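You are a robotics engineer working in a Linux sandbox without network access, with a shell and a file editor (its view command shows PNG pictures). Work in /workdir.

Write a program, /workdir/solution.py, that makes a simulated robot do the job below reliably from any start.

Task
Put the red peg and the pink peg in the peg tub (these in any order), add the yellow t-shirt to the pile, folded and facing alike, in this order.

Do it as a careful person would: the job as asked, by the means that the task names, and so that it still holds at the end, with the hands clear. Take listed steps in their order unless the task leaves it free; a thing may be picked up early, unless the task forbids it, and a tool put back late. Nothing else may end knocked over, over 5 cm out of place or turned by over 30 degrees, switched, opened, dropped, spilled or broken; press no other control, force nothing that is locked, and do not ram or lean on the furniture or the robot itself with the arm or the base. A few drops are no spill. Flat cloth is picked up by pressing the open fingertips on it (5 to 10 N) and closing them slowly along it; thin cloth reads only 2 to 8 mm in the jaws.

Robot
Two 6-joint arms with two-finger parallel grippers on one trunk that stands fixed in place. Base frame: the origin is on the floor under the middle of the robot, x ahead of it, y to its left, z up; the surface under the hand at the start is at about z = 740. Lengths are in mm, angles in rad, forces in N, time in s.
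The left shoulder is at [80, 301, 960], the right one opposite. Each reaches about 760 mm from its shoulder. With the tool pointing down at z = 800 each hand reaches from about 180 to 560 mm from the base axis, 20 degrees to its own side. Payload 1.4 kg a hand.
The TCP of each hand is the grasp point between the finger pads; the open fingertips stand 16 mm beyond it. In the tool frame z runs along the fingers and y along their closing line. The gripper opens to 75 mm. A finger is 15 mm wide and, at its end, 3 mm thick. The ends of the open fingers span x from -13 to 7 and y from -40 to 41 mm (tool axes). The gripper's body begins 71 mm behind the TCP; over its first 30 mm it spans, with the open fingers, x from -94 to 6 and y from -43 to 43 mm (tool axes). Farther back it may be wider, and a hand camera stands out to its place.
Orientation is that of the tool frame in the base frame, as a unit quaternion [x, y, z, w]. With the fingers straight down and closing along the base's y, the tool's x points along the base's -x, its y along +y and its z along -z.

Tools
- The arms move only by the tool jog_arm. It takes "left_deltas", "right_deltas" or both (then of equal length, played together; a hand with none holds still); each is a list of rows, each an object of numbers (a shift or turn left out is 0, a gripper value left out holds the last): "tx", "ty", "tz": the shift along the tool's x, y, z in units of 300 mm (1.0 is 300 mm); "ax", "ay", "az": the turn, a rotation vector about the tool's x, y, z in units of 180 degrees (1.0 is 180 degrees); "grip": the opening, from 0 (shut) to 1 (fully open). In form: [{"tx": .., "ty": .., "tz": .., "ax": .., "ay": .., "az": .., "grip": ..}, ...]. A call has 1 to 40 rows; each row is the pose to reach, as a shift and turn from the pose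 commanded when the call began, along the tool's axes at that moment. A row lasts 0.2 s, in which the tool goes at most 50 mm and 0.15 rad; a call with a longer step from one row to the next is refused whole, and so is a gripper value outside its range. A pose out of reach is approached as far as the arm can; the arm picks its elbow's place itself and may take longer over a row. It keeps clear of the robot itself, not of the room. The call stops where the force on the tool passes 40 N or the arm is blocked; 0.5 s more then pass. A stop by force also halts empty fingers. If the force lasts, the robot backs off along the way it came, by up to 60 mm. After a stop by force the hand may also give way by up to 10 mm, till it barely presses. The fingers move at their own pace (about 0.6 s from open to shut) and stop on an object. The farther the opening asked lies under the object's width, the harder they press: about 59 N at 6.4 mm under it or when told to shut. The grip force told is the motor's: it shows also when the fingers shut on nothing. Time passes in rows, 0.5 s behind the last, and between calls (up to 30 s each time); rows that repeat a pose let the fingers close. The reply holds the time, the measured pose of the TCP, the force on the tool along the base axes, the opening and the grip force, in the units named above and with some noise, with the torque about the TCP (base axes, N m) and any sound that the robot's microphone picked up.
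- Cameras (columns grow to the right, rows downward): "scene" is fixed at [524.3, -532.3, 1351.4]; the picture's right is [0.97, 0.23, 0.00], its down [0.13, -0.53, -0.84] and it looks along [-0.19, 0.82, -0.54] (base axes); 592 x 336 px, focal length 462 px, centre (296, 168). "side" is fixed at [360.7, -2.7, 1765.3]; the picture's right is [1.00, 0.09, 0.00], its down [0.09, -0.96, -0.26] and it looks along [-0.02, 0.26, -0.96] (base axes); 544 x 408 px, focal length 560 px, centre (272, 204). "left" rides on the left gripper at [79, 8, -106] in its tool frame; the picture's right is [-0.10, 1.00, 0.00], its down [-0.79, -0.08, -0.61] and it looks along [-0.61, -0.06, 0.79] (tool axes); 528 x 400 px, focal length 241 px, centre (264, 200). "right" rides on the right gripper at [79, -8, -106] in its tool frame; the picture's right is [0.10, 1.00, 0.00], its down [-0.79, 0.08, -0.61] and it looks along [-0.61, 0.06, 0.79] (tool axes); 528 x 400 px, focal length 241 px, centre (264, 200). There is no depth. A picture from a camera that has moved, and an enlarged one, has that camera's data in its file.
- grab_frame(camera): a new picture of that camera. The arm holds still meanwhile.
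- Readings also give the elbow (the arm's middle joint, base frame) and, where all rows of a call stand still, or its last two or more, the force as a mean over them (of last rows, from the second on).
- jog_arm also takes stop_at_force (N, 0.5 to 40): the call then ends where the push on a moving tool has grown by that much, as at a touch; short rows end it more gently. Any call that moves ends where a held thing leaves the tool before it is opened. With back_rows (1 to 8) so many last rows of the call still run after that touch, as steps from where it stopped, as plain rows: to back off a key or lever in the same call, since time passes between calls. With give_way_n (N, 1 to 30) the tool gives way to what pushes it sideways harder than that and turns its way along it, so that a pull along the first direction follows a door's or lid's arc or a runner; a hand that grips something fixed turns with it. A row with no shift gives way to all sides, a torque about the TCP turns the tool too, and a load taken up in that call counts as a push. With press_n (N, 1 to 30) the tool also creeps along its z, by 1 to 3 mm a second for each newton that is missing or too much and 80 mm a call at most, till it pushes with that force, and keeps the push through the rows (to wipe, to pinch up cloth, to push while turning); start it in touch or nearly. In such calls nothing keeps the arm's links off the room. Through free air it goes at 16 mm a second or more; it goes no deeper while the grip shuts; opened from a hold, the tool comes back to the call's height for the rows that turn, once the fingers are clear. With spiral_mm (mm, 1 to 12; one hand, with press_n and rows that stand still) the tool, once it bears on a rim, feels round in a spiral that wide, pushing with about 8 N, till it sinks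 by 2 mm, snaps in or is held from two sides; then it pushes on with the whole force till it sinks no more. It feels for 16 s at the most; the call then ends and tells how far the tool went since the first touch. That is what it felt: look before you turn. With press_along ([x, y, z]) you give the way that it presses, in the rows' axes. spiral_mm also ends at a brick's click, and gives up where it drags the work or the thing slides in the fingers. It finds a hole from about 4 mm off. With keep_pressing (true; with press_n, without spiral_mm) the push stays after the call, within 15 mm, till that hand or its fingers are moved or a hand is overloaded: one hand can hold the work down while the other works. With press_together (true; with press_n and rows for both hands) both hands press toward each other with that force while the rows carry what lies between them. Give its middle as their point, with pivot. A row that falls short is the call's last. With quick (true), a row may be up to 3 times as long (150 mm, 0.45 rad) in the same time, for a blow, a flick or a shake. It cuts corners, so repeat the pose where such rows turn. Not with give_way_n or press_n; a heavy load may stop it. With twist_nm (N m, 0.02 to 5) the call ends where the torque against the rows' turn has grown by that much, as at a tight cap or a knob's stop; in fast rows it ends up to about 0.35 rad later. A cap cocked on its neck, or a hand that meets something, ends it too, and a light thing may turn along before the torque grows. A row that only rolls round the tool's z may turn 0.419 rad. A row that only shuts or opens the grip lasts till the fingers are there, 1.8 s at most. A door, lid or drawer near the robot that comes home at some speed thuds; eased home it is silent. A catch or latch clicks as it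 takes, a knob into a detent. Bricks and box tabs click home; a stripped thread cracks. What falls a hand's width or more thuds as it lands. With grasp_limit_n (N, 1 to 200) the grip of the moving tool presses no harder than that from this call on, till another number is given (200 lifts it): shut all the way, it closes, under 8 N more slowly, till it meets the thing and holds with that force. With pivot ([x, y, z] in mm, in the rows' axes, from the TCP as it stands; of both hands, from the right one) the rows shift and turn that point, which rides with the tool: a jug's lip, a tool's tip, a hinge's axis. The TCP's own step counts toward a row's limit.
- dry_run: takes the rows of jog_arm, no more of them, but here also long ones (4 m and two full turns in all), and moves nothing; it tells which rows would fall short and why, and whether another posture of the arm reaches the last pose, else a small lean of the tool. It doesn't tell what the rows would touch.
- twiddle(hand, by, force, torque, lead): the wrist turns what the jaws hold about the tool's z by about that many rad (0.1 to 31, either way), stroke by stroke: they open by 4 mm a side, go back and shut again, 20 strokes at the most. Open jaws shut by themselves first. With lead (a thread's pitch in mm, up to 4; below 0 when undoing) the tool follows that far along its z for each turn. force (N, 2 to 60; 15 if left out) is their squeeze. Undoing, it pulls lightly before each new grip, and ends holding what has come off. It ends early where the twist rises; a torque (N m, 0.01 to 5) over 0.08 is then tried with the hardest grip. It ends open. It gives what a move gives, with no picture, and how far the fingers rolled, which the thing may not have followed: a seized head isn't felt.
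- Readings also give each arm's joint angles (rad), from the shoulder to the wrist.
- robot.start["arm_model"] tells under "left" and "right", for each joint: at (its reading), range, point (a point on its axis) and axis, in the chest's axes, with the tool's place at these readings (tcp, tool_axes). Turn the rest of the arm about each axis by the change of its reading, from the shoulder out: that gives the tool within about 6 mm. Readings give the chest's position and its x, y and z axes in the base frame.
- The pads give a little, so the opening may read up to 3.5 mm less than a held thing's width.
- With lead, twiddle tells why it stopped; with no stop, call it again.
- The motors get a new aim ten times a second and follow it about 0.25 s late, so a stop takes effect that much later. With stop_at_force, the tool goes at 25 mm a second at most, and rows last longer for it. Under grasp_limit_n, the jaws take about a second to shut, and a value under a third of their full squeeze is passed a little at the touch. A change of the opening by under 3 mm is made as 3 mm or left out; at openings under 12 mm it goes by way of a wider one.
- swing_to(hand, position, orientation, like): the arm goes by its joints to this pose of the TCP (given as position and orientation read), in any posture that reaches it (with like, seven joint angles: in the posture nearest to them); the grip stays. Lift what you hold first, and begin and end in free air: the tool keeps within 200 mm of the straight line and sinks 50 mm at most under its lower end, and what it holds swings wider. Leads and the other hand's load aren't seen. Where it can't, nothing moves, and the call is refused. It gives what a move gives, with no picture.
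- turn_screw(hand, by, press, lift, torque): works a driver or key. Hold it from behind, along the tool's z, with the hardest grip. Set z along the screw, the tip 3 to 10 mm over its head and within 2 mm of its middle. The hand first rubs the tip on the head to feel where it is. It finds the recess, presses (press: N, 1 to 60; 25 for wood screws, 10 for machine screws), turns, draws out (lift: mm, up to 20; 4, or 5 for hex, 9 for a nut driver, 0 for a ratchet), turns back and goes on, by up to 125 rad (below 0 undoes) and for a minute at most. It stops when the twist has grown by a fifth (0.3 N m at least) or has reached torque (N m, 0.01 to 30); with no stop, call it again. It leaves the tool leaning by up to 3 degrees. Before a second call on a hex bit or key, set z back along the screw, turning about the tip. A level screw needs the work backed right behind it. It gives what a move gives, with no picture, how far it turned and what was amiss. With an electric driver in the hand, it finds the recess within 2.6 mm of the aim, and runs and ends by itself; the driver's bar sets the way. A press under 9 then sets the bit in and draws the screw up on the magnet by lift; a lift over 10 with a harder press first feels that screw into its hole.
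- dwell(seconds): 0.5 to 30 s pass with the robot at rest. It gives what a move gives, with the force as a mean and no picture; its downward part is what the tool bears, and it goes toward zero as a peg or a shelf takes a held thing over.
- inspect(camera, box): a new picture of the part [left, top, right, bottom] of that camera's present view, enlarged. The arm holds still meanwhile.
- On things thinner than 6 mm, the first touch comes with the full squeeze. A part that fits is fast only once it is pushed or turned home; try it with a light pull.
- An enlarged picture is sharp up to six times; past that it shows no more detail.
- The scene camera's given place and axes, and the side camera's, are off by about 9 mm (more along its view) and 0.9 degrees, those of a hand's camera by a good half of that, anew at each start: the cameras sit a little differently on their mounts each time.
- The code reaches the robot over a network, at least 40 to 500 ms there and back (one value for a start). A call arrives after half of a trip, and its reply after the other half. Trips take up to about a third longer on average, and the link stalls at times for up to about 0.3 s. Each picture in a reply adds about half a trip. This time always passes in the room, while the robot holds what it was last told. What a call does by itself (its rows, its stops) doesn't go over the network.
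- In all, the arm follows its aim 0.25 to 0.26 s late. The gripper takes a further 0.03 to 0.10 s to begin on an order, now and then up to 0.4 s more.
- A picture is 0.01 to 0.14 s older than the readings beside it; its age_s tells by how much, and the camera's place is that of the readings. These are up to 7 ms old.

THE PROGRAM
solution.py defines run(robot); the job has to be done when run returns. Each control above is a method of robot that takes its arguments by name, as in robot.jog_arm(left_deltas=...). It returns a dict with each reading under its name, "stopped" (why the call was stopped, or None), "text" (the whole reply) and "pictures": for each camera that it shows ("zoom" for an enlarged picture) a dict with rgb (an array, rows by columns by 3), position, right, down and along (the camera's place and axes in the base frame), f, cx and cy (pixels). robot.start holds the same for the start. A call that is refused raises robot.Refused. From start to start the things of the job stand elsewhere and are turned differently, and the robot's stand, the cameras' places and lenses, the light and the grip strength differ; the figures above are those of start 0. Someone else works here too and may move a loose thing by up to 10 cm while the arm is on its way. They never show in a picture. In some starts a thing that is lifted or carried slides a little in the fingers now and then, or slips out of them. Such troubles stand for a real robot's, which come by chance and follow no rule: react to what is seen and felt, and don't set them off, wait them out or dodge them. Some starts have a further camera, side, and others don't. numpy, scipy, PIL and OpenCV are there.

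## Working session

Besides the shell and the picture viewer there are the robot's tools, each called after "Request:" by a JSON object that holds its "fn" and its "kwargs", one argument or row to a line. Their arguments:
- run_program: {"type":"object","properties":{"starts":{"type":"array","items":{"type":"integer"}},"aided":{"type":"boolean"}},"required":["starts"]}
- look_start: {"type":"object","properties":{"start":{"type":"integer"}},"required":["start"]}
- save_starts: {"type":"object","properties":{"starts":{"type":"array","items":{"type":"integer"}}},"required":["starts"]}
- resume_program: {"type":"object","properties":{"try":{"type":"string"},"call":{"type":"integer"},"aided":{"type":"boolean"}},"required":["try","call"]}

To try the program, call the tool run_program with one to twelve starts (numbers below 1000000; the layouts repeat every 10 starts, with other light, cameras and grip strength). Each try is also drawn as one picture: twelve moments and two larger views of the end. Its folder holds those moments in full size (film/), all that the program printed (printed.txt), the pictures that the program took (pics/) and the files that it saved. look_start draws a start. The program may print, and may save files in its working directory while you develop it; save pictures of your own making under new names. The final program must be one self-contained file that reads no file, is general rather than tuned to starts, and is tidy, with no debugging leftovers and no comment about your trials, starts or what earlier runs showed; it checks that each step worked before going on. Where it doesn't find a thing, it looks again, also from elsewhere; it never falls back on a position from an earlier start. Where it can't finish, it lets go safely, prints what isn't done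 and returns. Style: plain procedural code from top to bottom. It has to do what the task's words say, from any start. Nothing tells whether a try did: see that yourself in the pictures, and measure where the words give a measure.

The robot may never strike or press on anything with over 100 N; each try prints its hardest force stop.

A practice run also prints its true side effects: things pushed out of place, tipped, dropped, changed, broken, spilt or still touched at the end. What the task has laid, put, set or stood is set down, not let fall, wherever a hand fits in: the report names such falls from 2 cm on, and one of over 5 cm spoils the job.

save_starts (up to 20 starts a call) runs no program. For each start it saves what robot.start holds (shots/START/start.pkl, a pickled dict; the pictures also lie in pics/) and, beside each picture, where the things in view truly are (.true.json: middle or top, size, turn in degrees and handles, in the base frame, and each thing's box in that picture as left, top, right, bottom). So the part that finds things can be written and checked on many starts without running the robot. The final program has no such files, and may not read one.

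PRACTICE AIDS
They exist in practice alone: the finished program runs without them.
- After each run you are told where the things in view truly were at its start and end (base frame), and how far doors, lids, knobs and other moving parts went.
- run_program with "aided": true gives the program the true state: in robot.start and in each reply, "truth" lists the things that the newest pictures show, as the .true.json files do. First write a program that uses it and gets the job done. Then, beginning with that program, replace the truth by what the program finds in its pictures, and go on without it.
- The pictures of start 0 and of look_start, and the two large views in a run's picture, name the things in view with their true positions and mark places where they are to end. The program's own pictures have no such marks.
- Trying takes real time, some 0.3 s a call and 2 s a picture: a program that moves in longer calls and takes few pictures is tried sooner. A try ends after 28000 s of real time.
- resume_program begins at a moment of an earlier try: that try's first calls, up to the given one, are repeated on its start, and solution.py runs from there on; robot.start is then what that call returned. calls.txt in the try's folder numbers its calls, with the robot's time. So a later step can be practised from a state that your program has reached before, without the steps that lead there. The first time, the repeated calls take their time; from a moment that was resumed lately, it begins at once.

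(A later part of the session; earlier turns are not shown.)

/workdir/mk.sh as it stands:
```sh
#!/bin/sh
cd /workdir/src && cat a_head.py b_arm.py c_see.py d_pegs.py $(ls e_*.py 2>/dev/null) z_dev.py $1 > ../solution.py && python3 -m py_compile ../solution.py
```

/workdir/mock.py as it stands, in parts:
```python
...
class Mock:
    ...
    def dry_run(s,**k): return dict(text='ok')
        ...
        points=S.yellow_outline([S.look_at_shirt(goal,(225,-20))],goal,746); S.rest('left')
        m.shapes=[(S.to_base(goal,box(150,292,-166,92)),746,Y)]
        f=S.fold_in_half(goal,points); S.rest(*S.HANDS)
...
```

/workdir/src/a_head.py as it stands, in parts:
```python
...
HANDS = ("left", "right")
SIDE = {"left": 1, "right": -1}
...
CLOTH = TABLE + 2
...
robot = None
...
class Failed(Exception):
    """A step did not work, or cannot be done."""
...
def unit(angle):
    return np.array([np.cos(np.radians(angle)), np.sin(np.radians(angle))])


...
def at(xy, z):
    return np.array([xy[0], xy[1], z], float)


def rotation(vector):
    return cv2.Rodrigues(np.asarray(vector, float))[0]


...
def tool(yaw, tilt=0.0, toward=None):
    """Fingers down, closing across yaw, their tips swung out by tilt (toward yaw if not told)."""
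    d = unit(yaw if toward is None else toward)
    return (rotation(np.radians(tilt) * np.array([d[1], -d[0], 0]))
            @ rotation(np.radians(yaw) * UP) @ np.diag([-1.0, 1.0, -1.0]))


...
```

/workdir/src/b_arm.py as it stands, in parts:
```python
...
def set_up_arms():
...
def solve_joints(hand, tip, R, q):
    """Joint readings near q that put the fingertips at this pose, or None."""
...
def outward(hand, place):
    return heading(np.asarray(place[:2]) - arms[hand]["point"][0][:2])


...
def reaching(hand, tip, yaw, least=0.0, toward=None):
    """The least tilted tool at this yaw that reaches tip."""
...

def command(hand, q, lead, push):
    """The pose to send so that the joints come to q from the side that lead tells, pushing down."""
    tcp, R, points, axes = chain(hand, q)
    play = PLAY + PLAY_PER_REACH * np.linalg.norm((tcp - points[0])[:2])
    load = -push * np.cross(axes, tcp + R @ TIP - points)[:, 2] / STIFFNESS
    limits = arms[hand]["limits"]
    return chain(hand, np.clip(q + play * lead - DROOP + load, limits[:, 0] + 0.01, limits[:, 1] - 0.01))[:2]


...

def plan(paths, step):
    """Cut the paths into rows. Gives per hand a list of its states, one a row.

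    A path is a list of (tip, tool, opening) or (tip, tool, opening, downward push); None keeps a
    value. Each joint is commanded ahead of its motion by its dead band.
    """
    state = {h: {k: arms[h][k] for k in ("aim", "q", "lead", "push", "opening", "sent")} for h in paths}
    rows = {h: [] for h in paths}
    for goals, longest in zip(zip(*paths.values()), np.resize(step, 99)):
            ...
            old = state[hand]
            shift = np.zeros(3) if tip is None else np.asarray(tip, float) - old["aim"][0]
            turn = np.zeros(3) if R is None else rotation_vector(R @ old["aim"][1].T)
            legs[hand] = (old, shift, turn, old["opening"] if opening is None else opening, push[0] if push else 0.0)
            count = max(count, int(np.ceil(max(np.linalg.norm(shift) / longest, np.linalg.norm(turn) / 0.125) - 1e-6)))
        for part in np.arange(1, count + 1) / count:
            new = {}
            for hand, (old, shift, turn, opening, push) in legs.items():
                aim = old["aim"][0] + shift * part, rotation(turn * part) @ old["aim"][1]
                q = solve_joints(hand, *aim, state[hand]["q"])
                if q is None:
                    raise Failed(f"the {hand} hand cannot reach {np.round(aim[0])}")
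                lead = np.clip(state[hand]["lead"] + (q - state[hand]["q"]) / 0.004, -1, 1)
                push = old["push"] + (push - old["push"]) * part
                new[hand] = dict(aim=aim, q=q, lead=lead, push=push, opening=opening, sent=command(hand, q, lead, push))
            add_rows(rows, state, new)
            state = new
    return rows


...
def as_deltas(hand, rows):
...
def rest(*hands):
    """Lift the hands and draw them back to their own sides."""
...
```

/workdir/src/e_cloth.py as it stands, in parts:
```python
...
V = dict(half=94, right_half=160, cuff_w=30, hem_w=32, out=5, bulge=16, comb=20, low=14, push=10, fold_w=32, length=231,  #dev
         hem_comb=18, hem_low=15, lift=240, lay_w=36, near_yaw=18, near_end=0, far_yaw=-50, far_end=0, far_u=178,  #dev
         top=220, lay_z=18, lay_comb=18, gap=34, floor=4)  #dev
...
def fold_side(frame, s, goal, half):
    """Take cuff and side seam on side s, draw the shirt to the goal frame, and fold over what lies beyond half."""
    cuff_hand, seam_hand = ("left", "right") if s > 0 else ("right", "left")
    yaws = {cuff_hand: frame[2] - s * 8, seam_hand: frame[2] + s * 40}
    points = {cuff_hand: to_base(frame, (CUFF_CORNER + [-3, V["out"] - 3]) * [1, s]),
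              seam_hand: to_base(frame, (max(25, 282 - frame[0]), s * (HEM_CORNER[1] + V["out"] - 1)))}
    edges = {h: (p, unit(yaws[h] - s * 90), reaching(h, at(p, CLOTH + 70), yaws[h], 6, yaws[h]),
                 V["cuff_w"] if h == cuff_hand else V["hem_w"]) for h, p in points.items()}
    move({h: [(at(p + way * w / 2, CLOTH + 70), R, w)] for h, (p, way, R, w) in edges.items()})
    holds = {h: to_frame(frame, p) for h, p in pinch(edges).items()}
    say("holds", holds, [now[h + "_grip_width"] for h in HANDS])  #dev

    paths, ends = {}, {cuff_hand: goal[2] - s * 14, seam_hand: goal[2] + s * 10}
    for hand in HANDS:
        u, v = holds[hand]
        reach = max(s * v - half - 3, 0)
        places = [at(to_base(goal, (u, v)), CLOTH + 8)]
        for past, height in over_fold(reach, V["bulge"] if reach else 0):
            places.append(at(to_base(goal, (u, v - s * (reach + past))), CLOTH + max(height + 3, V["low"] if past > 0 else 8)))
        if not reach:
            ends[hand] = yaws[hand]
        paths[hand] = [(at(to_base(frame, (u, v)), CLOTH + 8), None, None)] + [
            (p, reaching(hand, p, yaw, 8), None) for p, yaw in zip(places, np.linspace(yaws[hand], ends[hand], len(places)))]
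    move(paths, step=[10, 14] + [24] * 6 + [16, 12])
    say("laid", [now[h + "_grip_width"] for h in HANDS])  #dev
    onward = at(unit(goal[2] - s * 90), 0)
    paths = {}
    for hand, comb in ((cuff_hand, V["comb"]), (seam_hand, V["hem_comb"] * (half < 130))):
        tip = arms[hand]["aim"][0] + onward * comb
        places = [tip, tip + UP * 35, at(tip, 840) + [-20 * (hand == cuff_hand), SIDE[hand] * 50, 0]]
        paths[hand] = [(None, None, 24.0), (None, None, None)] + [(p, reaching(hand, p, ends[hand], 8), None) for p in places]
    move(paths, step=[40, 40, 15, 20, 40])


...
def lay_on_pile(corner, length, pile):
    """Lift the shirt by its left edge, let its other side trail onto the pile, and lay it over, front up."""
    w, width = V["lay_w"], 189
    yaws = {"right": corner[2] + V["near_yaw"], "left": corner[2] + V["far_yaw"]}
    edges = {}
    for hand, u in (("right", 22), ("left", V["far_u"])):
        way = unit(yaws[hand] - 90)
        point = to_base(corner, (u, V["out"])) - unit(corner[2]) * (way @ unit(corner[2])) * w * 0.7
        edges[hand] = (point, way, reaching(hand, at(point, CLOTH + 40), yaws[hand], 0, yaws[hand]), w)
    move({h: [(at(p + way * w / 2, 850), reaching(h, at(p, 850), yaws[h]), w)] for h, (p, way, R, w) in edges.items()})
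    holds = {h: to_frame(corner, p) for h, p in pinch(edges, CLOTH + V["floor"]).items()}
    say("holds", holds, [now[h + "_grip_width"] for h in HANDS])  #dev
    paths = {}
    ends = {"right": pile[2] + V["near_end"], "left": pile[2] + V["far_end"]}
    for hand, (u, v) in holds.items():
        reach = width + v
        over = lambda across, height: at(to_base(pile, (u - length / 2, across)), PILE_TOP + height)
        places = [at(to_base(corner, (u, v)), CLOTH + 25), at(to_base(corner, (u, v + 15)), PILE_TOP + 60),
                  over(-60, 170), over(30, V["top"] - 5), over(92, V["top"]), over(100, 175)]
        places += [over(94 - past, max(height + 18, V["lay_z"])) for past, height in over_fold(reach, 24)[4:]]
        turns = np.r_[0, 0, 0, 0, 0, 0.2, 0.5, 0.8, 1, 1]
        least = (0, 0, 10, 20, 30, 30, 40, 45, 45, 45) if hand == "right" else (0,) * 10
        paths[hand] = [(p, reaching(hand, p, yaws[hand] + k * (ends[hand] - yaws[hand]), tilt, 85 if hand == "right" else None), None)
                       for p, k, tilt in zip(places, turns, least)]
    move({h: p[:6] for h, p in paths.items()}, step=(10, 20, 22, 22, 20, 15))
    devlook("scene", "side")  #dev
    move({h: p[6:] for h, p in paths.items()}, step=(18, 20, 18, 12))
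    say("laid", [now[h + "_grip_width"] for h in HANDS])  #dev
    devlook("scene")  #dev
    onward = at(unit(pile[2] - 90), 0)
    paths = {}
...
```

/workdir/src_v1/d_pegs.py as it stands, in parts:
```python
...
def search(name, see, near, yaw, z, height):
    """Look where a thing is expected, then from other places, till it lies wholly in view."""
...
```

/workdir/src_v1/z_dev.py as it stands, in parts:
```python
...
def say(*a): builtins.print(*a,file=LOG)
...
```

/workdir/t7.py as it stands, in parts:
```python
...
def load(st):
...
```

```bash
cd /workdir && python3 - <<'E'
for f in ('a_head.py','b_arm.py'):
    p='/workdir/src/'+f; s=open(p).read()
    if 'def plan(' not in s: continue
    s=s.replace('''                aim = old["aim"][0] + shift * part, rotation(turn * part) @ old["aim"][1]
                q = solve_joints(hand, *aim, state[hand]["q"])
                if q is None:
                    raise Failed(f"the {hand} hand cannot reach {np.round(aim[0])}")
''','''                aim, q = leaned(hand, old["aim"][0] + shift * part, rotation(turn * part) @ old["aim"][1], state[hand]["q"])
''')
    s=s.replace('''def command(hand''','''def leaned(hand, tip, R, near):
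    """This pose and its joints, the tool leaning outward if the arm is too short for it otherwise."""
    for lean in range(0, 40, 2):
        axes = tool(0, lean, outward(hand, tip)) @ tool(0).T @ R
        q = solve_joints(hand, tip, axes, near)
        if q is not None and q[2] > 0.42:
            return (tip, axes), q
    raise Failed(f"the {hand} hand cannot reach {np.round(tip)}")


def command(hand''')
    open(p,'w').write(s)
E
sed -i 's/lift=240/lift=260/' src/e_cloth.py; sed -i 's/box(150,292/box(150,270/' mock.py
./mk.sh x5.py; python3 mock.py > /tmp/mock.txt; sed -n 37,62p /tmp/mock.txt | cut -c1-170; grep -B12 "Failed:" /tmp/mock.txt | cut -c1-160| head -40; grep "!!" /tmp/mock.txt | head
cat > src/x6.py <<'E'
def main():
    set_up_arms(); rest(*HANDS)
    data=pickle.load(open('/workdir/poses.pkl','rb'))
    for key,calls in data.items():
        say('==',key); seq=[]
        for name,rows in calls:
            seq+=[(name,r) for r in (rows[::3]+rows[-1:])]
        i=0; last=None
        while i<len(seq):
            part=seq[i:i+14]; i+=14
            rows={h:[] for h in HANDS}
            for name,r in [part[0]]+part:
                for h in HANDS: rows[h].append(dict(sent=r[h][:2],opening=r[h][2]*75))
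            for h in HANDS:
                p,R=rows[h][0]['sent']; rows[h][0]=dict(sent=(at(p,max(p[2],880)),R),opening=40)
            try: t=robot.dry_run(**{h+'_deltas':as_deltas(h,rows[h]) for h in HANDS})['text']
            except Exception as e: t='REFUSED '+str(e)
            if 'short' in t or 'REF' in t:
                say([(k+2,n,[r[h][0].round().astype(int).tolist() for h in HANDS]) for k,(n,r) in enumerate(part) if f'row {k+2}' in t or k==0]); say('    ',t[:700])
E
./mk.sh x6.py
```

```text
  view004_left
bundle [295.  119.9  -0.1] length 233.0 edge [92. 92. 92. 92. 92. 92. 92. 92. 92.]
  go:336 t=80.3 |l [367 660 845] tilt 2 q3 0.81
  push_pile:973 t=88.2 |l [409 344 748] tilt 0 q3 1.92
  push_pile:974 t=90.1 |l [409 372 860] tilt 0 q3 1.71
  go:336 t=95.8 |l [ 382  226 1000] tilt 6 q3 1.46
  view005_left
  rest:352 t=100.0 |l [270 360 930] tilt 0 q3 1.97
  lay_on_pile:987 t=103.1 |r [315 108 850] tilt 8 q3 0.92 |l [478 113 850] tilt 4 q3 0.90
  press_down:809 t=104.6 |r [315 108 762] tilt 6 q3 0.97 |l [478 113 762] tilt 0 q3 0.92
  press_down:811 t=106.5 |r [315 108 745] tilt 6 q3 0.99 |l [479 113 745] tilt 0 q3 0.94
  pinch:830 t=108.0 |r [320  91 745] tilt 6 q3 1.10 |l [465 102 745] tilt 0 q3 1.02
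holds {'right': array([ 25.33715025, -29.23833682]), 'left': array([169.72641905, -18.14020433])} [3, 3]
  lay_on_pile:1002 t=114.3 |r [318 349 957] tilt 60 q3 0.48 |l [462 349 957] tilt 4 q3 1.03
  lay_on_pile:1004 t=118.2 |r [318 183 800] tilt 45 q3 1.64 |l [462 172 800] tilt 0 q3 1.19
laid [3, 3]
  lay_on_pile:1013 t=120.5 |l [462 134 880] tilt 0 q3 0.84 |r [318  55 880] tilt 45 q3 1.99
  rest:352 t=123.4 |l [270 360 930] tilt 0 q3 1.97 |r [ 270 -360  930] tilt 0 q3 1.97
  go:336 t=126.7 |l [ 393  288 1000] tilt 3 q3 1.42
  view006_left
  go:336 t=133.1 |l [409 112 845] tilt 22 q3 1.48
  push_pile:973 t=141.2 |l [423 435 748] tilt 22 q3 1.80
  push_pile:974 t=143.1 |l [430 408 860] tilt 22 q3 1.61
  rest:352 t=146.6 |l [270 360 930] tilt 0 q3 1.97
  rest:352 t=2.5 |l [270 360 930] tilt 0 q3 1.97 |r [ 270 -360  930] tilt 0 q3 1.97
  fold_side:877 t=5.0 |r [536 -98 812] tilt 12 q3 0.67 |l [292  -8 812] tilt 6 q3 1.59
```

Request:
{"fn": "run_program", "kwargs": {
  "starts": [0],
  "aided": true
}}

```text
start 0: the program ran to its end; ended at 16 s after 77 calls; force stops 0; side effects: none; picture: runs/017_start0/film.png
truly, at the start (base frame, mm): red peg middle [286.0, 262.0, 748.0], turned -32.0 degrees; peg tub middle [622.0, 402.0, 757.0], turned -75.0 degrees; pink peg middle [454.0, 266.0, 748.0], turned -16.0 degrees; yellow t-shirt middle [491.0, 50.0, 742.0], its own corners (two of the hem, then the upper outer ends) [[259.0, -117.0, 742.0], [260.0, 216.0, 742.0], [606.0, 302.0, 743.0], [606.0, -203.0, 743.0]], the middle of its top edge [694.0, 50.0, 742.0], 100% lying open; folded blue t-shirt middle [376.0, 452.0, 771.0], turned -88.0 degrees; folded white t-shirt middle [374.0, 456.0, 750.0], turned -91.0 degrees; side panel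 middle [285.0, -345.0, 768.0], turned -90.0 degrees; side panel middle [337.0, -345.0, 768.0], turned -90.0 degrees; green roof middle [425.0, -341.0, 750.0], turned -90.0 degrees
truly, at the end (base frame, mm): red peg middle [286.0, 262.0, 748.0], turned -32.0 degrees; peg tub middle [622.0, 402.0, 757.0], turned -75.0 degrees; pink peg middle [454.0, 266.0, 748.0], turned -16.0 degrees; yellow t-shirt middle [491.0, 50.0, 742.0], its own corners (two of the hem, then the upper outer ends) [[259.0, -117.0, 742.0], [260.0, 216.0, 742.0], [606.0, 302.0, 743.0], [606.0, -203.0, 743.0]], the middle of its top edge [694.0, 50.0, 742.0], 100% lying open; side panel middle [285.0, -345.0, 768.0], turned -90.0 degrees; side panel middle [337.0, -345.0, 768.0], turned -90.0 degrees; folded blue t-shirt middle [376.0, 452.0, 771.0], turned -88.0 degrees; folded white t-shirt middle [374.0, 456.0, 750.0], turned -91.0 degrees; long bench middle [295.0, -500.0, 749.0], turned -90.0 degrees; green roof middle [425.0, -341.0, 750.0], turned -90.0 degrees; long bench middle [295.0, -615.0, 749.0], turned -90.0 degrees; floor board middle [548.0, -445.0, 779.0], turned -90.0 degrees; driver seat middle [295.0, -710.0, 757.0], turned -90.0 degrees
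```

```bash
cd /workdir && cut -c1-620 runs/017_start0/log.txt | head -50
```

```text
  rest:352 t=2.6 r=3 |l [273 361 930] e[3 1 0] F[7 0 2] w75.0 |r [ 271 -362  930] e[ 1 -2  0] F[-7  2 -3] w75.0 
== (259, 150)
[(2, 'pinch:830', [[309, 5, 755], [567, -90, 720]]), (14, 'fold_side:900', [[301, -128, 824], [589, -38, 837]])]
     left hand would fall short: row 14 (row 14: the arm would meet the other arm; short by 56.0 mm and 0.052 rad; another posture of the arm reaches the last pose)
right hand would fall short: row 1, 9, 10, 11, 12, 13, 14 (row 1: the arm can't take that pose from this posture; short by 12.0 mm and 0.017 rad; another posture of the arm reaches the last pose)
[(2, 'rest:352', [[306, -70, 907], [555, -106, 901]]), (12, 'fold_side:877', [[587, 271, 819], [289, 182, 818]])]
     left hand would fall short: row 12 (row 12: the arm would meet the other arm; short by 11.0 mm and 0.017 rad; another posture of the arm reaches the last pose)
right hand would fall short: row 12 (row 12: the arm would meet the other arm; short by 11.0 mm and 0.017 rad; another posture of the arm reaches the last pose)
[(2, 'press_down:811', [[586, 271, 751], [289, 181, 751]])]
     left hand would fall short: row 1, 2, 14, 15 (row 1: the arm would meet the other arm; short by 25.0 mm and 0.035 rad; another posture of the arm reaches the last pose)
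right hand would fall short: row 1, 2 (row 1: the arm would meet the other arm; short by 34.0 mm and 0.052 rad; another posture of the arm reaches the last pose)
[(2, 'fold_side:892', [[585, 11, 786], [311, 91, 795]])]
     left hand would fall short: row 1, 2, 3, 4, 5, 6, 7 (row 1: the arm would meet the other arm; short by 33.0 mm and 0.035 rad; another posture of the arm reaches the last pose)
right hand would fall short: row 1 (row 1: the arm would meet the other arm; short by 23.0 mm and 0.017 rad; another posture of the arm reaches the last pose)
[(2, 'rest:352', [[368, 243, 1010], [274, -364, 957]]), (12, 'lay_on_pile:987', [[478, 109, 860], [315, 106, 858]])]
     left hand would fall short: row 12, 13, 14, 15 (row 12: the arm would meet the other arm; short by 10.0 mm and 0.035 rad; another posture of the arm reaches the last pose)
right hand would fall short: row 12, 13 (row 12: the arm would meet the other arm; short by 20.0 mm and 0.017 rad; another posture of the arm reaches the last pose)
[(2, 'press_down:809', [[477, 108, 761], [314, 106, 761]])]
     left hand would fall short: row 1, 2, 10, 11 (row 1: the arm would meet the other arm; short by 25.0 mm and 0.087 rad; another posture of the arm reaches the last pose)
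right hand would fall short: row 1, 2, 10, 11 (row 1: the arm would meet the other arm; short by 36.0 mm and 0.035 rad; another posture of the arm reaches the last pose)
== (200, 150)
[(2, 'pinch:830', [[307, 5, 755], [519, -89, 729]]), (15, 'fold_side:900', [[357, -127, 826], [589, -38, 837]])]
     left hand would fall short: row 15 (row 15: the arm would meet the other arm; short by 67.0 mm and 0.07 rad; another posture of the arm reaches the last pose)
right hand would fall short: row 1, 10, 11, 12, 13, 14, 15 (row 1: joint 4 at its end (1 is at the shoulder); short by 10.0 mm and 0.0 rad; another posture of the arm reaches the last pose)
[(2, 'fold_side:900', [[358, -63, 869], [572, -99, 883]]), (3, 'rest:352', [[363, -69, 909], [555, -106, 901]]), (14, 'fold_side:877', [[587, 271, 819], [289, 182, 818]])]
     left hand would fall short: row 3, 14 (row 3: the arm would meet the other arm; short by 19.0 mm and 0.017 rad; another posture of the arm reaches the last pose)
right hand would fall short: row 14 (row 14: the arm would meet the other arm; short by 11.0 mm and 0.017 rad; another posture of the arm reaches the last pose)
[(2, 'press_down:809', [[586, 271, 755], [289, 181, 755]])]
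     left hand would fall short: row 1, 2 (row 1: the arm would meet the other arm; short by 25.0 mm and 0.035 rad; another posture of the arm reaches the last pose)
right hand would fall short: row 1, 2 (row 1: the arm would meet the other arm; short by 34.0 mm and 0.052 rad; another posture of the arm reaches the last pose)
[(2, 'fold_side:892', [[591, 66, 851], [310, 112, 819]])]
     left hand would fall short: row 1 (row 1: the arm would meet the other arm; short by 12.0 mm and 0.017 rad; another posture of the arm reaches the last pose)
right hand would fall short: row 1 (row 1: the arm would meet the other arm; short by 14.0 mm and 0.017 rad; another posture of the arm reaches the last pose)
[(2, 'rest:352', [[371, 220, 1020], [274, -364, 957]]), (13, 'lay_on_pile:987', [[478, 109, 860], [315, 106, 858]])]
     left hand would fall short: row 13, 14, 15 (row 13: the arm would meet the other arm; short by 10.0 mm and 0.035 rad; another posture of the arm reaches the last pose)
right hand would fall short: row 13, 14 (row 13: the arm would meet the other arm; short by 20.0 mm and 0.017 rad; another posture of the arm reaches the last pose)
[(2, 'press_down:809', [[477, 108, 771], [314, 107, 771]])]
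     left hand would fall short: row 1, 2, 11, 12 (row 1: the arm would meet the other arm; short by 26.0 mm and 0.087 rad; another posture of the arm reaches the last pose)
right hand would fall short: row 1, 2, 11, 12 (row 1: the arm would meet the other arm; short by 34.0 mm and 0.035 rad; another posture of the arm reaches the last pose)
== (209, 100)
[(2, 'pinch:830', [[308, -44, 755], [529, -137, 730]]), (14, 'fold_side:900', [[343, -127, 816], [591, -45, 828]])]
     left hand would fall short: row 14, 15 (row 14: the arm would meet the other arm; short by 59.0 mm and 0.07 rad; another posture of the arm reaches the last pose)
right hand would fall short: row 1, 9, 10, 11, 12, 13, 14 (row 1: joint 4 at its end (1 is at the shoulder); short by 7.0 mm and 0.0 rad; another posture of the arm reaches the last pose)
[(2, 'rest:352', [[354, -76, 907], [555, -113, 902]]), (13, 'fold_side:877', [[586, 263, 818], [289, 174, 819]])]
     left hand would fall short: row 1, 2 (row 1: the arm would meet the other arm; short by 12.0 mm and 0.017 rad; another posture of the arm reaches the last pose)
right hand would fall short: row 13 (row 13: the arm would meet the other arm; short by 11.0 mm and 0.017 rad; another posture of the arm reaches the last pose)
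[(2, 'press_down:809', [[586, 263, 755], [289, 174, 755]])]
     left hand would fall short: row 1, 2, 15 (row 1: the arm would meet the other arm; short by 22.0 mm and 0.017 rad; another posture of the arm reaches the last pose)
right hand would fall short: row 1, 2 (row 1: the arm would meet the other arm; short by 37.0 mm and 0.07 rad; another posture of the arm reaches the last pose)
[(2, 'fold_side:892', [[580, 37, 814], [311, 94, 810]])]
```

```bash
cd /workdir && python3 - <<'E'
p='/workdir/src/e_cloth.py'; s=open(p).read()
s=s.replace('''    edges = {h: (p, unit(yaws[h] - s * 90), reaching(h, at(p, CLOTH + 70), yaws[h], 6, yaws[h]),
''','''    edges = {h: (p, unit(yaws[h] - s * 90), reaching(h, at(p, CLOTH + 70), yaws[h], 6 if h == cuff_hand else 30, yaws[h]),
''')
s=s.replace("seam_hand: frame[2] + s * 40}","seam_hand: frame[2] + s * 45}")
s=s.replace('''    paths, ends = {}, {cuff_hand: goal[2] - s * 14, seam_hand: goal[2] + s * 10}
''','''    paths, ends = {}, {cuff_hand: goal[2] - s * 14, seam_hand: goal[2] + s * 12}
    lean = {cuff_hand: (8, None), seam_hand: (38, s * 78)}
''')
s=s.replace("(p, reaching(hand, p, yaw, 8), None) for p, yaw","(p, reaching(hand, p, yaw, *lean[hand]), None) for p, yaw")
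s=s.replace("[(p, reaching(hand, p, ends[hand], 8), None) for p in places]","[(p, reaching(hand, p, ends[hand], *lean[hand]), None) for p in places]")
s=s.replace("at(tip, 840) + [-20 * (hand == cuff_hand), SIDE[hand] * 50, 0]]","at(tip, 840) + [-20 * (hand == cuff_hand), SIDE[hand] * 80, 0]]")
s=s.replace("near_yaw=18, near_end=0, far_yaw=-50, far_end=0","near_yaw=52, near_end=5, far_yaw=-55, far_end=0").replace("gap=34","gap=38")
s=s.replace("reaching(hand, at(point, CLOTH + 40), yaws[hand], 0, yaws[hand]), w)","tool(yaws[hand], 30 if hand == \"right\" else 16), w)")
s=s.replace("850), reaching(h, at(p, 850), yaws[h]), w)]","830), R, w)]")
s=s.replace('''        least = (0, 0, 10, 20, 30, 30, 40, 45, 45, 45) if hand == "right" else (0,) * 10
''','''        least = (34, 42, 50, 54, 54, 54, 52, 50, 48, 46) if hand == "right" else (16, 16, 10, 0, 0, 0, 0, 0, 0, 0)
''')
s=s.replace('tilt, 85 if hand == "right" else None)','tilt, 80 if hand == "right" else yaws[hand])')
open(p,'w').write(s)
E
cat > src/x6.py <<'E'
import re
def main():
    set_up_arms(); rest(*HANDS)
    data=pickle.load(open('/workdir/poses.pkl','rb'))
    for key,calls in data.items():
        say('==',key)
        for name,rs in calls:
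            if not name.startswith(('fold','press','pinch','lay','rest')): continue
            bad=[]
            for r in rs[::2]+rs[-1:]:
                res=[]
                for m in (0,15,30):
                    rows={h:[dict(sent=(r[h][0]+[0,SIDE[h]*k,k/3],r[h][1]),opening=r[h][2]*75) for k in (90,-m/2 if min(r['left'][0][1]-r['right'][0][1],999)<300 else 0)] for h in HANDS}
                    for h in HANDS: rows[h][1]['sent'][0][2]=r[h][0][2]; rows[h][1]['sent'][0][0]-=m/2*(r[h][0][0]<350)
                    try: t=robot.dry_run(**{h+'_deltas':as_deltas(h,rows[h]) for h in HANDS})['text']
                    except Exception as e: t='REFUSED '+str(e)
                    if re.search(r'short: row (1, )?2',t) or 'REF' in t:
                        bad.append((m,[r[h][0].round().astype(int).tolist() for h in HANDS],re.findall(r'(left|right) hand would fall short: row ([\d, ]+)\(row \d: ([^;]*); short by (\d+)',t) or t)); break
            if bad: say(name,len(bad),'of',len(rs[::2])+1,min(bad,key=lambda b:b[0]))
E
./mk.sh x5.py; python3 mock.py > /tmp/mock.txt; sed -n 1,62p /tmp/mock.txt | grep "fold_side\|lay_on" | cut -c1-170; grep -B12 "Failed:" /tmp/mock.txt | cut -c1-160| head -40; grep "!!" /tmp/mock.txt | head -3; ./mk.sh x6.py
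```

```text
  fold_side:877 t=5.2 |r [595 -98 812] tilt 24 q3 0.66 |l [295  -9 812] tilt 30 q3 2.14
  fold_side:893 t=15.2 |l [ 302 -120  750] tilt 38 q3 1.85 |r [589 -65 756] tilt 24 q3 0.72
  fold_side:901 t=17.7 |r [ 569 -125  840] tilt 18 q3 0.66 |l [303 -40 840] tilt 38 q3 2.05
  fold_side:877 t=24.3 |l [591 276 812] tilt 16 q3 0.73 |r [293 187 812] tilt 30 q3 1.26
  fold_side:893 t=34.9 |l [589 -11 756] tilt 30 q3 0.60 |r [305  74 756] tilt 38 q3 2.04
  fold_side:901 t=37.4 |l [569  49 840] tilt 24 q3 0.66 |r [305 -24 840] tilt 38 q3 2.23
  lay_on_pile:988 t=103.7 |r [311 114 830] tilt 30 q3 1.63 |l [479 114 830] tilt 16 q3 1.36
  lay_on_pile:1003 t=114.7 |r [323 353 957] tilt 62 q3 0.49 |l [462 353 957] tilt 8 q3 1.04
  lay_on_pile:1005 t=118.6 |r [323 175 800] tilt 46 q3 1.71 |l [462 173 800] tilt 0 q3 1.20
  lay_on_pile:1014 t=120.9 |l [462 135 880] tilt 0 q3 0.85 |r [323  47 880] tilt 46 q3 2.05
  fold_side:877 t=5.0 |r [536 -98 812] tilt 12 q3 0.67 |l [293  -9 812] tilt 30 q3 2.15
```

Request:
{"fn": "run_program", "kwargs": {
  "starts": [0],
  "aided": true
}}

```text
start 0: the program ran to its end; ended at 491 s after 2787 calls; force stops 0; side effects: none; picture: runs/018_start0/film.png
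truly, at the start (base frame, mm): red peg middle [286.0, 262.0, 748.0], turned -32.0 degrees; peg tub middle [622.0, 402.0, 757.0], turned -75.0 degrees; pink peg middle [454.0, 266.0, 748.0], turned -16.0 degrees; yellow t-shirt middle [491.0, 50.0, 742.0], its own corners (two of the hem, then the upper outer ends) [[259.0, -117.0, 742.0], [260.0, 216.0, 742.0], [606.0, 302.0, 743.0], [606.0, -203.0, 743.0]], the middle of its top edge [694.0, 50.0, 742.0], 100% lying open; folded blue t-shirt middle [376.0, 452.0, 771.0], turned -88.0 degrees; folded white t-shirt middle [374.0, 456.0, 750.0], turned -91.0 degrees; side panel middle [285.0, -345.0, 768.0], turned -90.0 degrees; side panel middle [337.0, -345.0, 768.0], turned -90.0 degrees; green roof middle [425.0, -341.0, 750.0], turned -90.0 degrees
truly, at the end (base frame, mm): red peg middle [286.0, 262.0, 748.0], turned -32.0 degrees; peg tub middle [622.0, 402.0, 757.0], turned -75.0 degrees; pink peg middle [454.0, 266.0, 748.0], turned -16.0 degrees; yellow t-shirt middle [491.0, 50.0, 742.0], its own corners (two of the hem, then the upper outer ends) [[259.0, -117.0, 742.0], [260.0, 216.0, 742.0], [606.0, 302.0, 743.0], [606.0, -203.0, 743.0]], the middle of its top edge [694.0, 50.0, 742.0], 100% lying open; side panel middle [285.0, -345.0, 768.0], turned -90.0 degrees; side panel middle [337.0, -345.0, 768.0], turned -90.0 degrees; folded blue t-shirt middle [376.0, 452.0, 771.0], turned -88.0 degrees; folded white t-shirt middle [374.0, 456.0, 750.0], turned -91.0 degrees; long bench middle [295.0, -500.0, 749.0], turned -90.0 degrees; green roof middle [425.0, -341.0, 750.0], turned -90.0 degrees; long bench middle [295.0, -615.0, 749.0], turned -90.0 degrees; floor board middle [548.0, -445.0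, 779.0], turned -90.0 degrees; driver seat middle [295.0, -710.0, 757.0], turned -90.0 degrees
```

```bash
cd /workdir && cut -c1-260 runs/018_start0/log.txt | sed 's/the arm would meet//g' | head -70
```

```text
  rest:352 t=2.6 r=2 |l [273 360 930] e[3 0 0] F[7 0 2] w75.0 |r [ 271 -362  930] e[ 1 -2  0] F[-7  2 -3] w75.0 
== (259, 150)
press_down:811 2 of 5 (30, [[278, 13, 734], [569, -106, 712]], [('left', '2 ', " the robot's body", '17')])
fold_side:901 1 of 6 (30, [[303, -123, 822], [589, -38, 837]], [('right', '2 ', ' the other arm', '5')])
fold_side:877 2 of 9 (15, [[587, 271, 819], [289, 182, 818]], [('left', '2 ', ' the other arm', '6')])
press_down:811 2 of 5 (30, [[571, 271, 718], [278, 160, 715]], [('right', '2 ', " the robot's body", '5')])
fold_in_half:914 2 of 9 (30, [[272, 81, 868], [273, -101, 868]], [('left', '2 ', ' the other arm', '3')])
lay_on_pile:1003 6 of 15 (0, [[459, 283, 1031], [321, 274, 993]], [('left', '1, 2 ', 'joint 4 at its end (1 is at the shoulder)', '35')])
== (200, 150)
press_down:811 2 of 5 (30, [[277, 13, 734], [521, -103, 720]], [('left', '2 ', " the robot's body", '31')])
fold_side:877 2 of 9 (15, [[587, 271, 819], [289, 182, 818]], [('left', '2 ', ' the other arm', '6')])
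press_down:811 2 of 5 (30, [[571, 271, 718], [278, 160, 715]], [('right', '2 ', " the robot's body", '5')])
fold_in_half:914 2 of 9 (30, [[272, 81, 868], [273, -101, 868]], [('left', '2 ', ' the other arm', '3')])
lay_on_pile:1003 6 of 15 (0, [[459, 283, 1031], [321, 274, 993]], [('left', '1, 2 ', 'joint 4 at its end (1 is at the shoulder)', '35')])
== (209, 100)
press_down:811 2 of 5 (30, [[277, -35, 730], [531, -152, 721]], [('left', '2 ', " the robot's body", '28')])
fold_side:877 1 of 8 (30, [[586, 263, 818], [289, 174, 818]], [('right', '2 ', ' the other arm', '8')])
press_down:811 2 of 5 (30, [[571, 264, 718], [278, 152, 716]], [('right', '2 ', " the robot's body", '6')])
lay_on_pile:1003 6 of 15 (0, [[461, 276, 1032], [324, 266, 993]], [('left', '1, 2 ', 'joint 4 at its end (1 is at the shoulder)', '32')])
lay_on_pile:1005 2 of 10 (15, [[470, 326, 966], [333, 316, 993]], [('left', '1, 2 ', 'joint 4 at its end (1 is at the shoulder)', '23')])
== (245, 50)
press_down:811 2 of 5 (30, [[278, -84, 725], [561, -201, 718]], [('left', '2 ', " the robot's body", '23')])
fold_side:877 1 of 8 (30, [[586, 263, 818], [289, 174, 818]], [('right', '2 ', ' the other arm', '8')])
press_down:811 2 of 5 (30, [[571, 264, 718], [278, 152, 716]], [('right', '2 ', " the robot's body", '6')])
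lay_on_pile:1003 6 of 15 (0, [[461, 276, 1032], [324, 266, 993]], [('left', '1, 2 ', 'joint 4 at its end (1 is at the shoulder)', '32')])
lay_on_pile:1005 2 of 10 (15, [[470, 326, 966], [333, 316, 993]], [('left', '1, 2 ', 'joint 4 at its end (1 is at the shoulder)', '23')])
```

```bash
cd /workdir; ls; ls src runs | head -100; cat mk.sh; wc -l src/*
```

```text
__pycache__
e1.py
e2.py
e3.py
e4.py
e5.py
e6.py
e7.py
e8.py
kin.py
lib.py
mk.sh
mock.py
mont.py
pics
poses.pkl
pv.py
rect.py
rr.py
runs
rv.py
see.py
shots
solution.py
src
src_v1
start0
summ.py
t1.py
t10.py
t11.py
t2.py
t3.py
t4.py
t5.py
t6.py
t7.py
t8.py
t9.py
v
vv.py
runs:
002_start7
003_start0
004_start0
005_start10
006_start10
007_start10
008_start0
008_start10
008_start12
008_start19
008_start2
008_start9
009_start1
009_start10
009_start11
009_start12
009_start16
009_start3
009_start7
009_start8
010_start0
010_start3
010_start4
010_start7
011_start21
011_start22
011_start24
011_start26
011_start28
011_start29
012_start0
012_start22
012_start26
013_start0
013_start22
013_start26
014_start20
014_start21
014_start22
014_start23
014_start24
014_start25
014_start26
014_start27
014_start28
014_start29
015_start30
015_start31
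015_start32
015_start33
015_start34
015_start35
015_start36
015_start37
015_start38
016_start21
016_start23
016_start26
016_start29
017_start0
018_start0

src:
a_head.py
b_arm.py
c_see.py
d_pegs.py
e_cloth.py
x1.py
x2.py
x3.py
x4.py
x5.py
x6.py
z_dev.py
#!/bin/sh
cd /workdir/src && cat a_head.py b_arm.py c_see.py d_pegs.py $(ls e_*.py 2>/dev/null) z_dev.py $1 > ../solution.py && python3 -m py_compile ../solution.py
  116 src/a_head.py
  238 src/b_arm.py
  269 src/c_see.py
  174 src/d_pegs.py
  217 src/e_cloth.py
    7 src/x1.py
   25 src/x2.py
   19 src/x3.py
   23 src/x4.py
   35 src/x5.py
   19 src/x6.py
   38 src/z_dev.py
 1180 total
```

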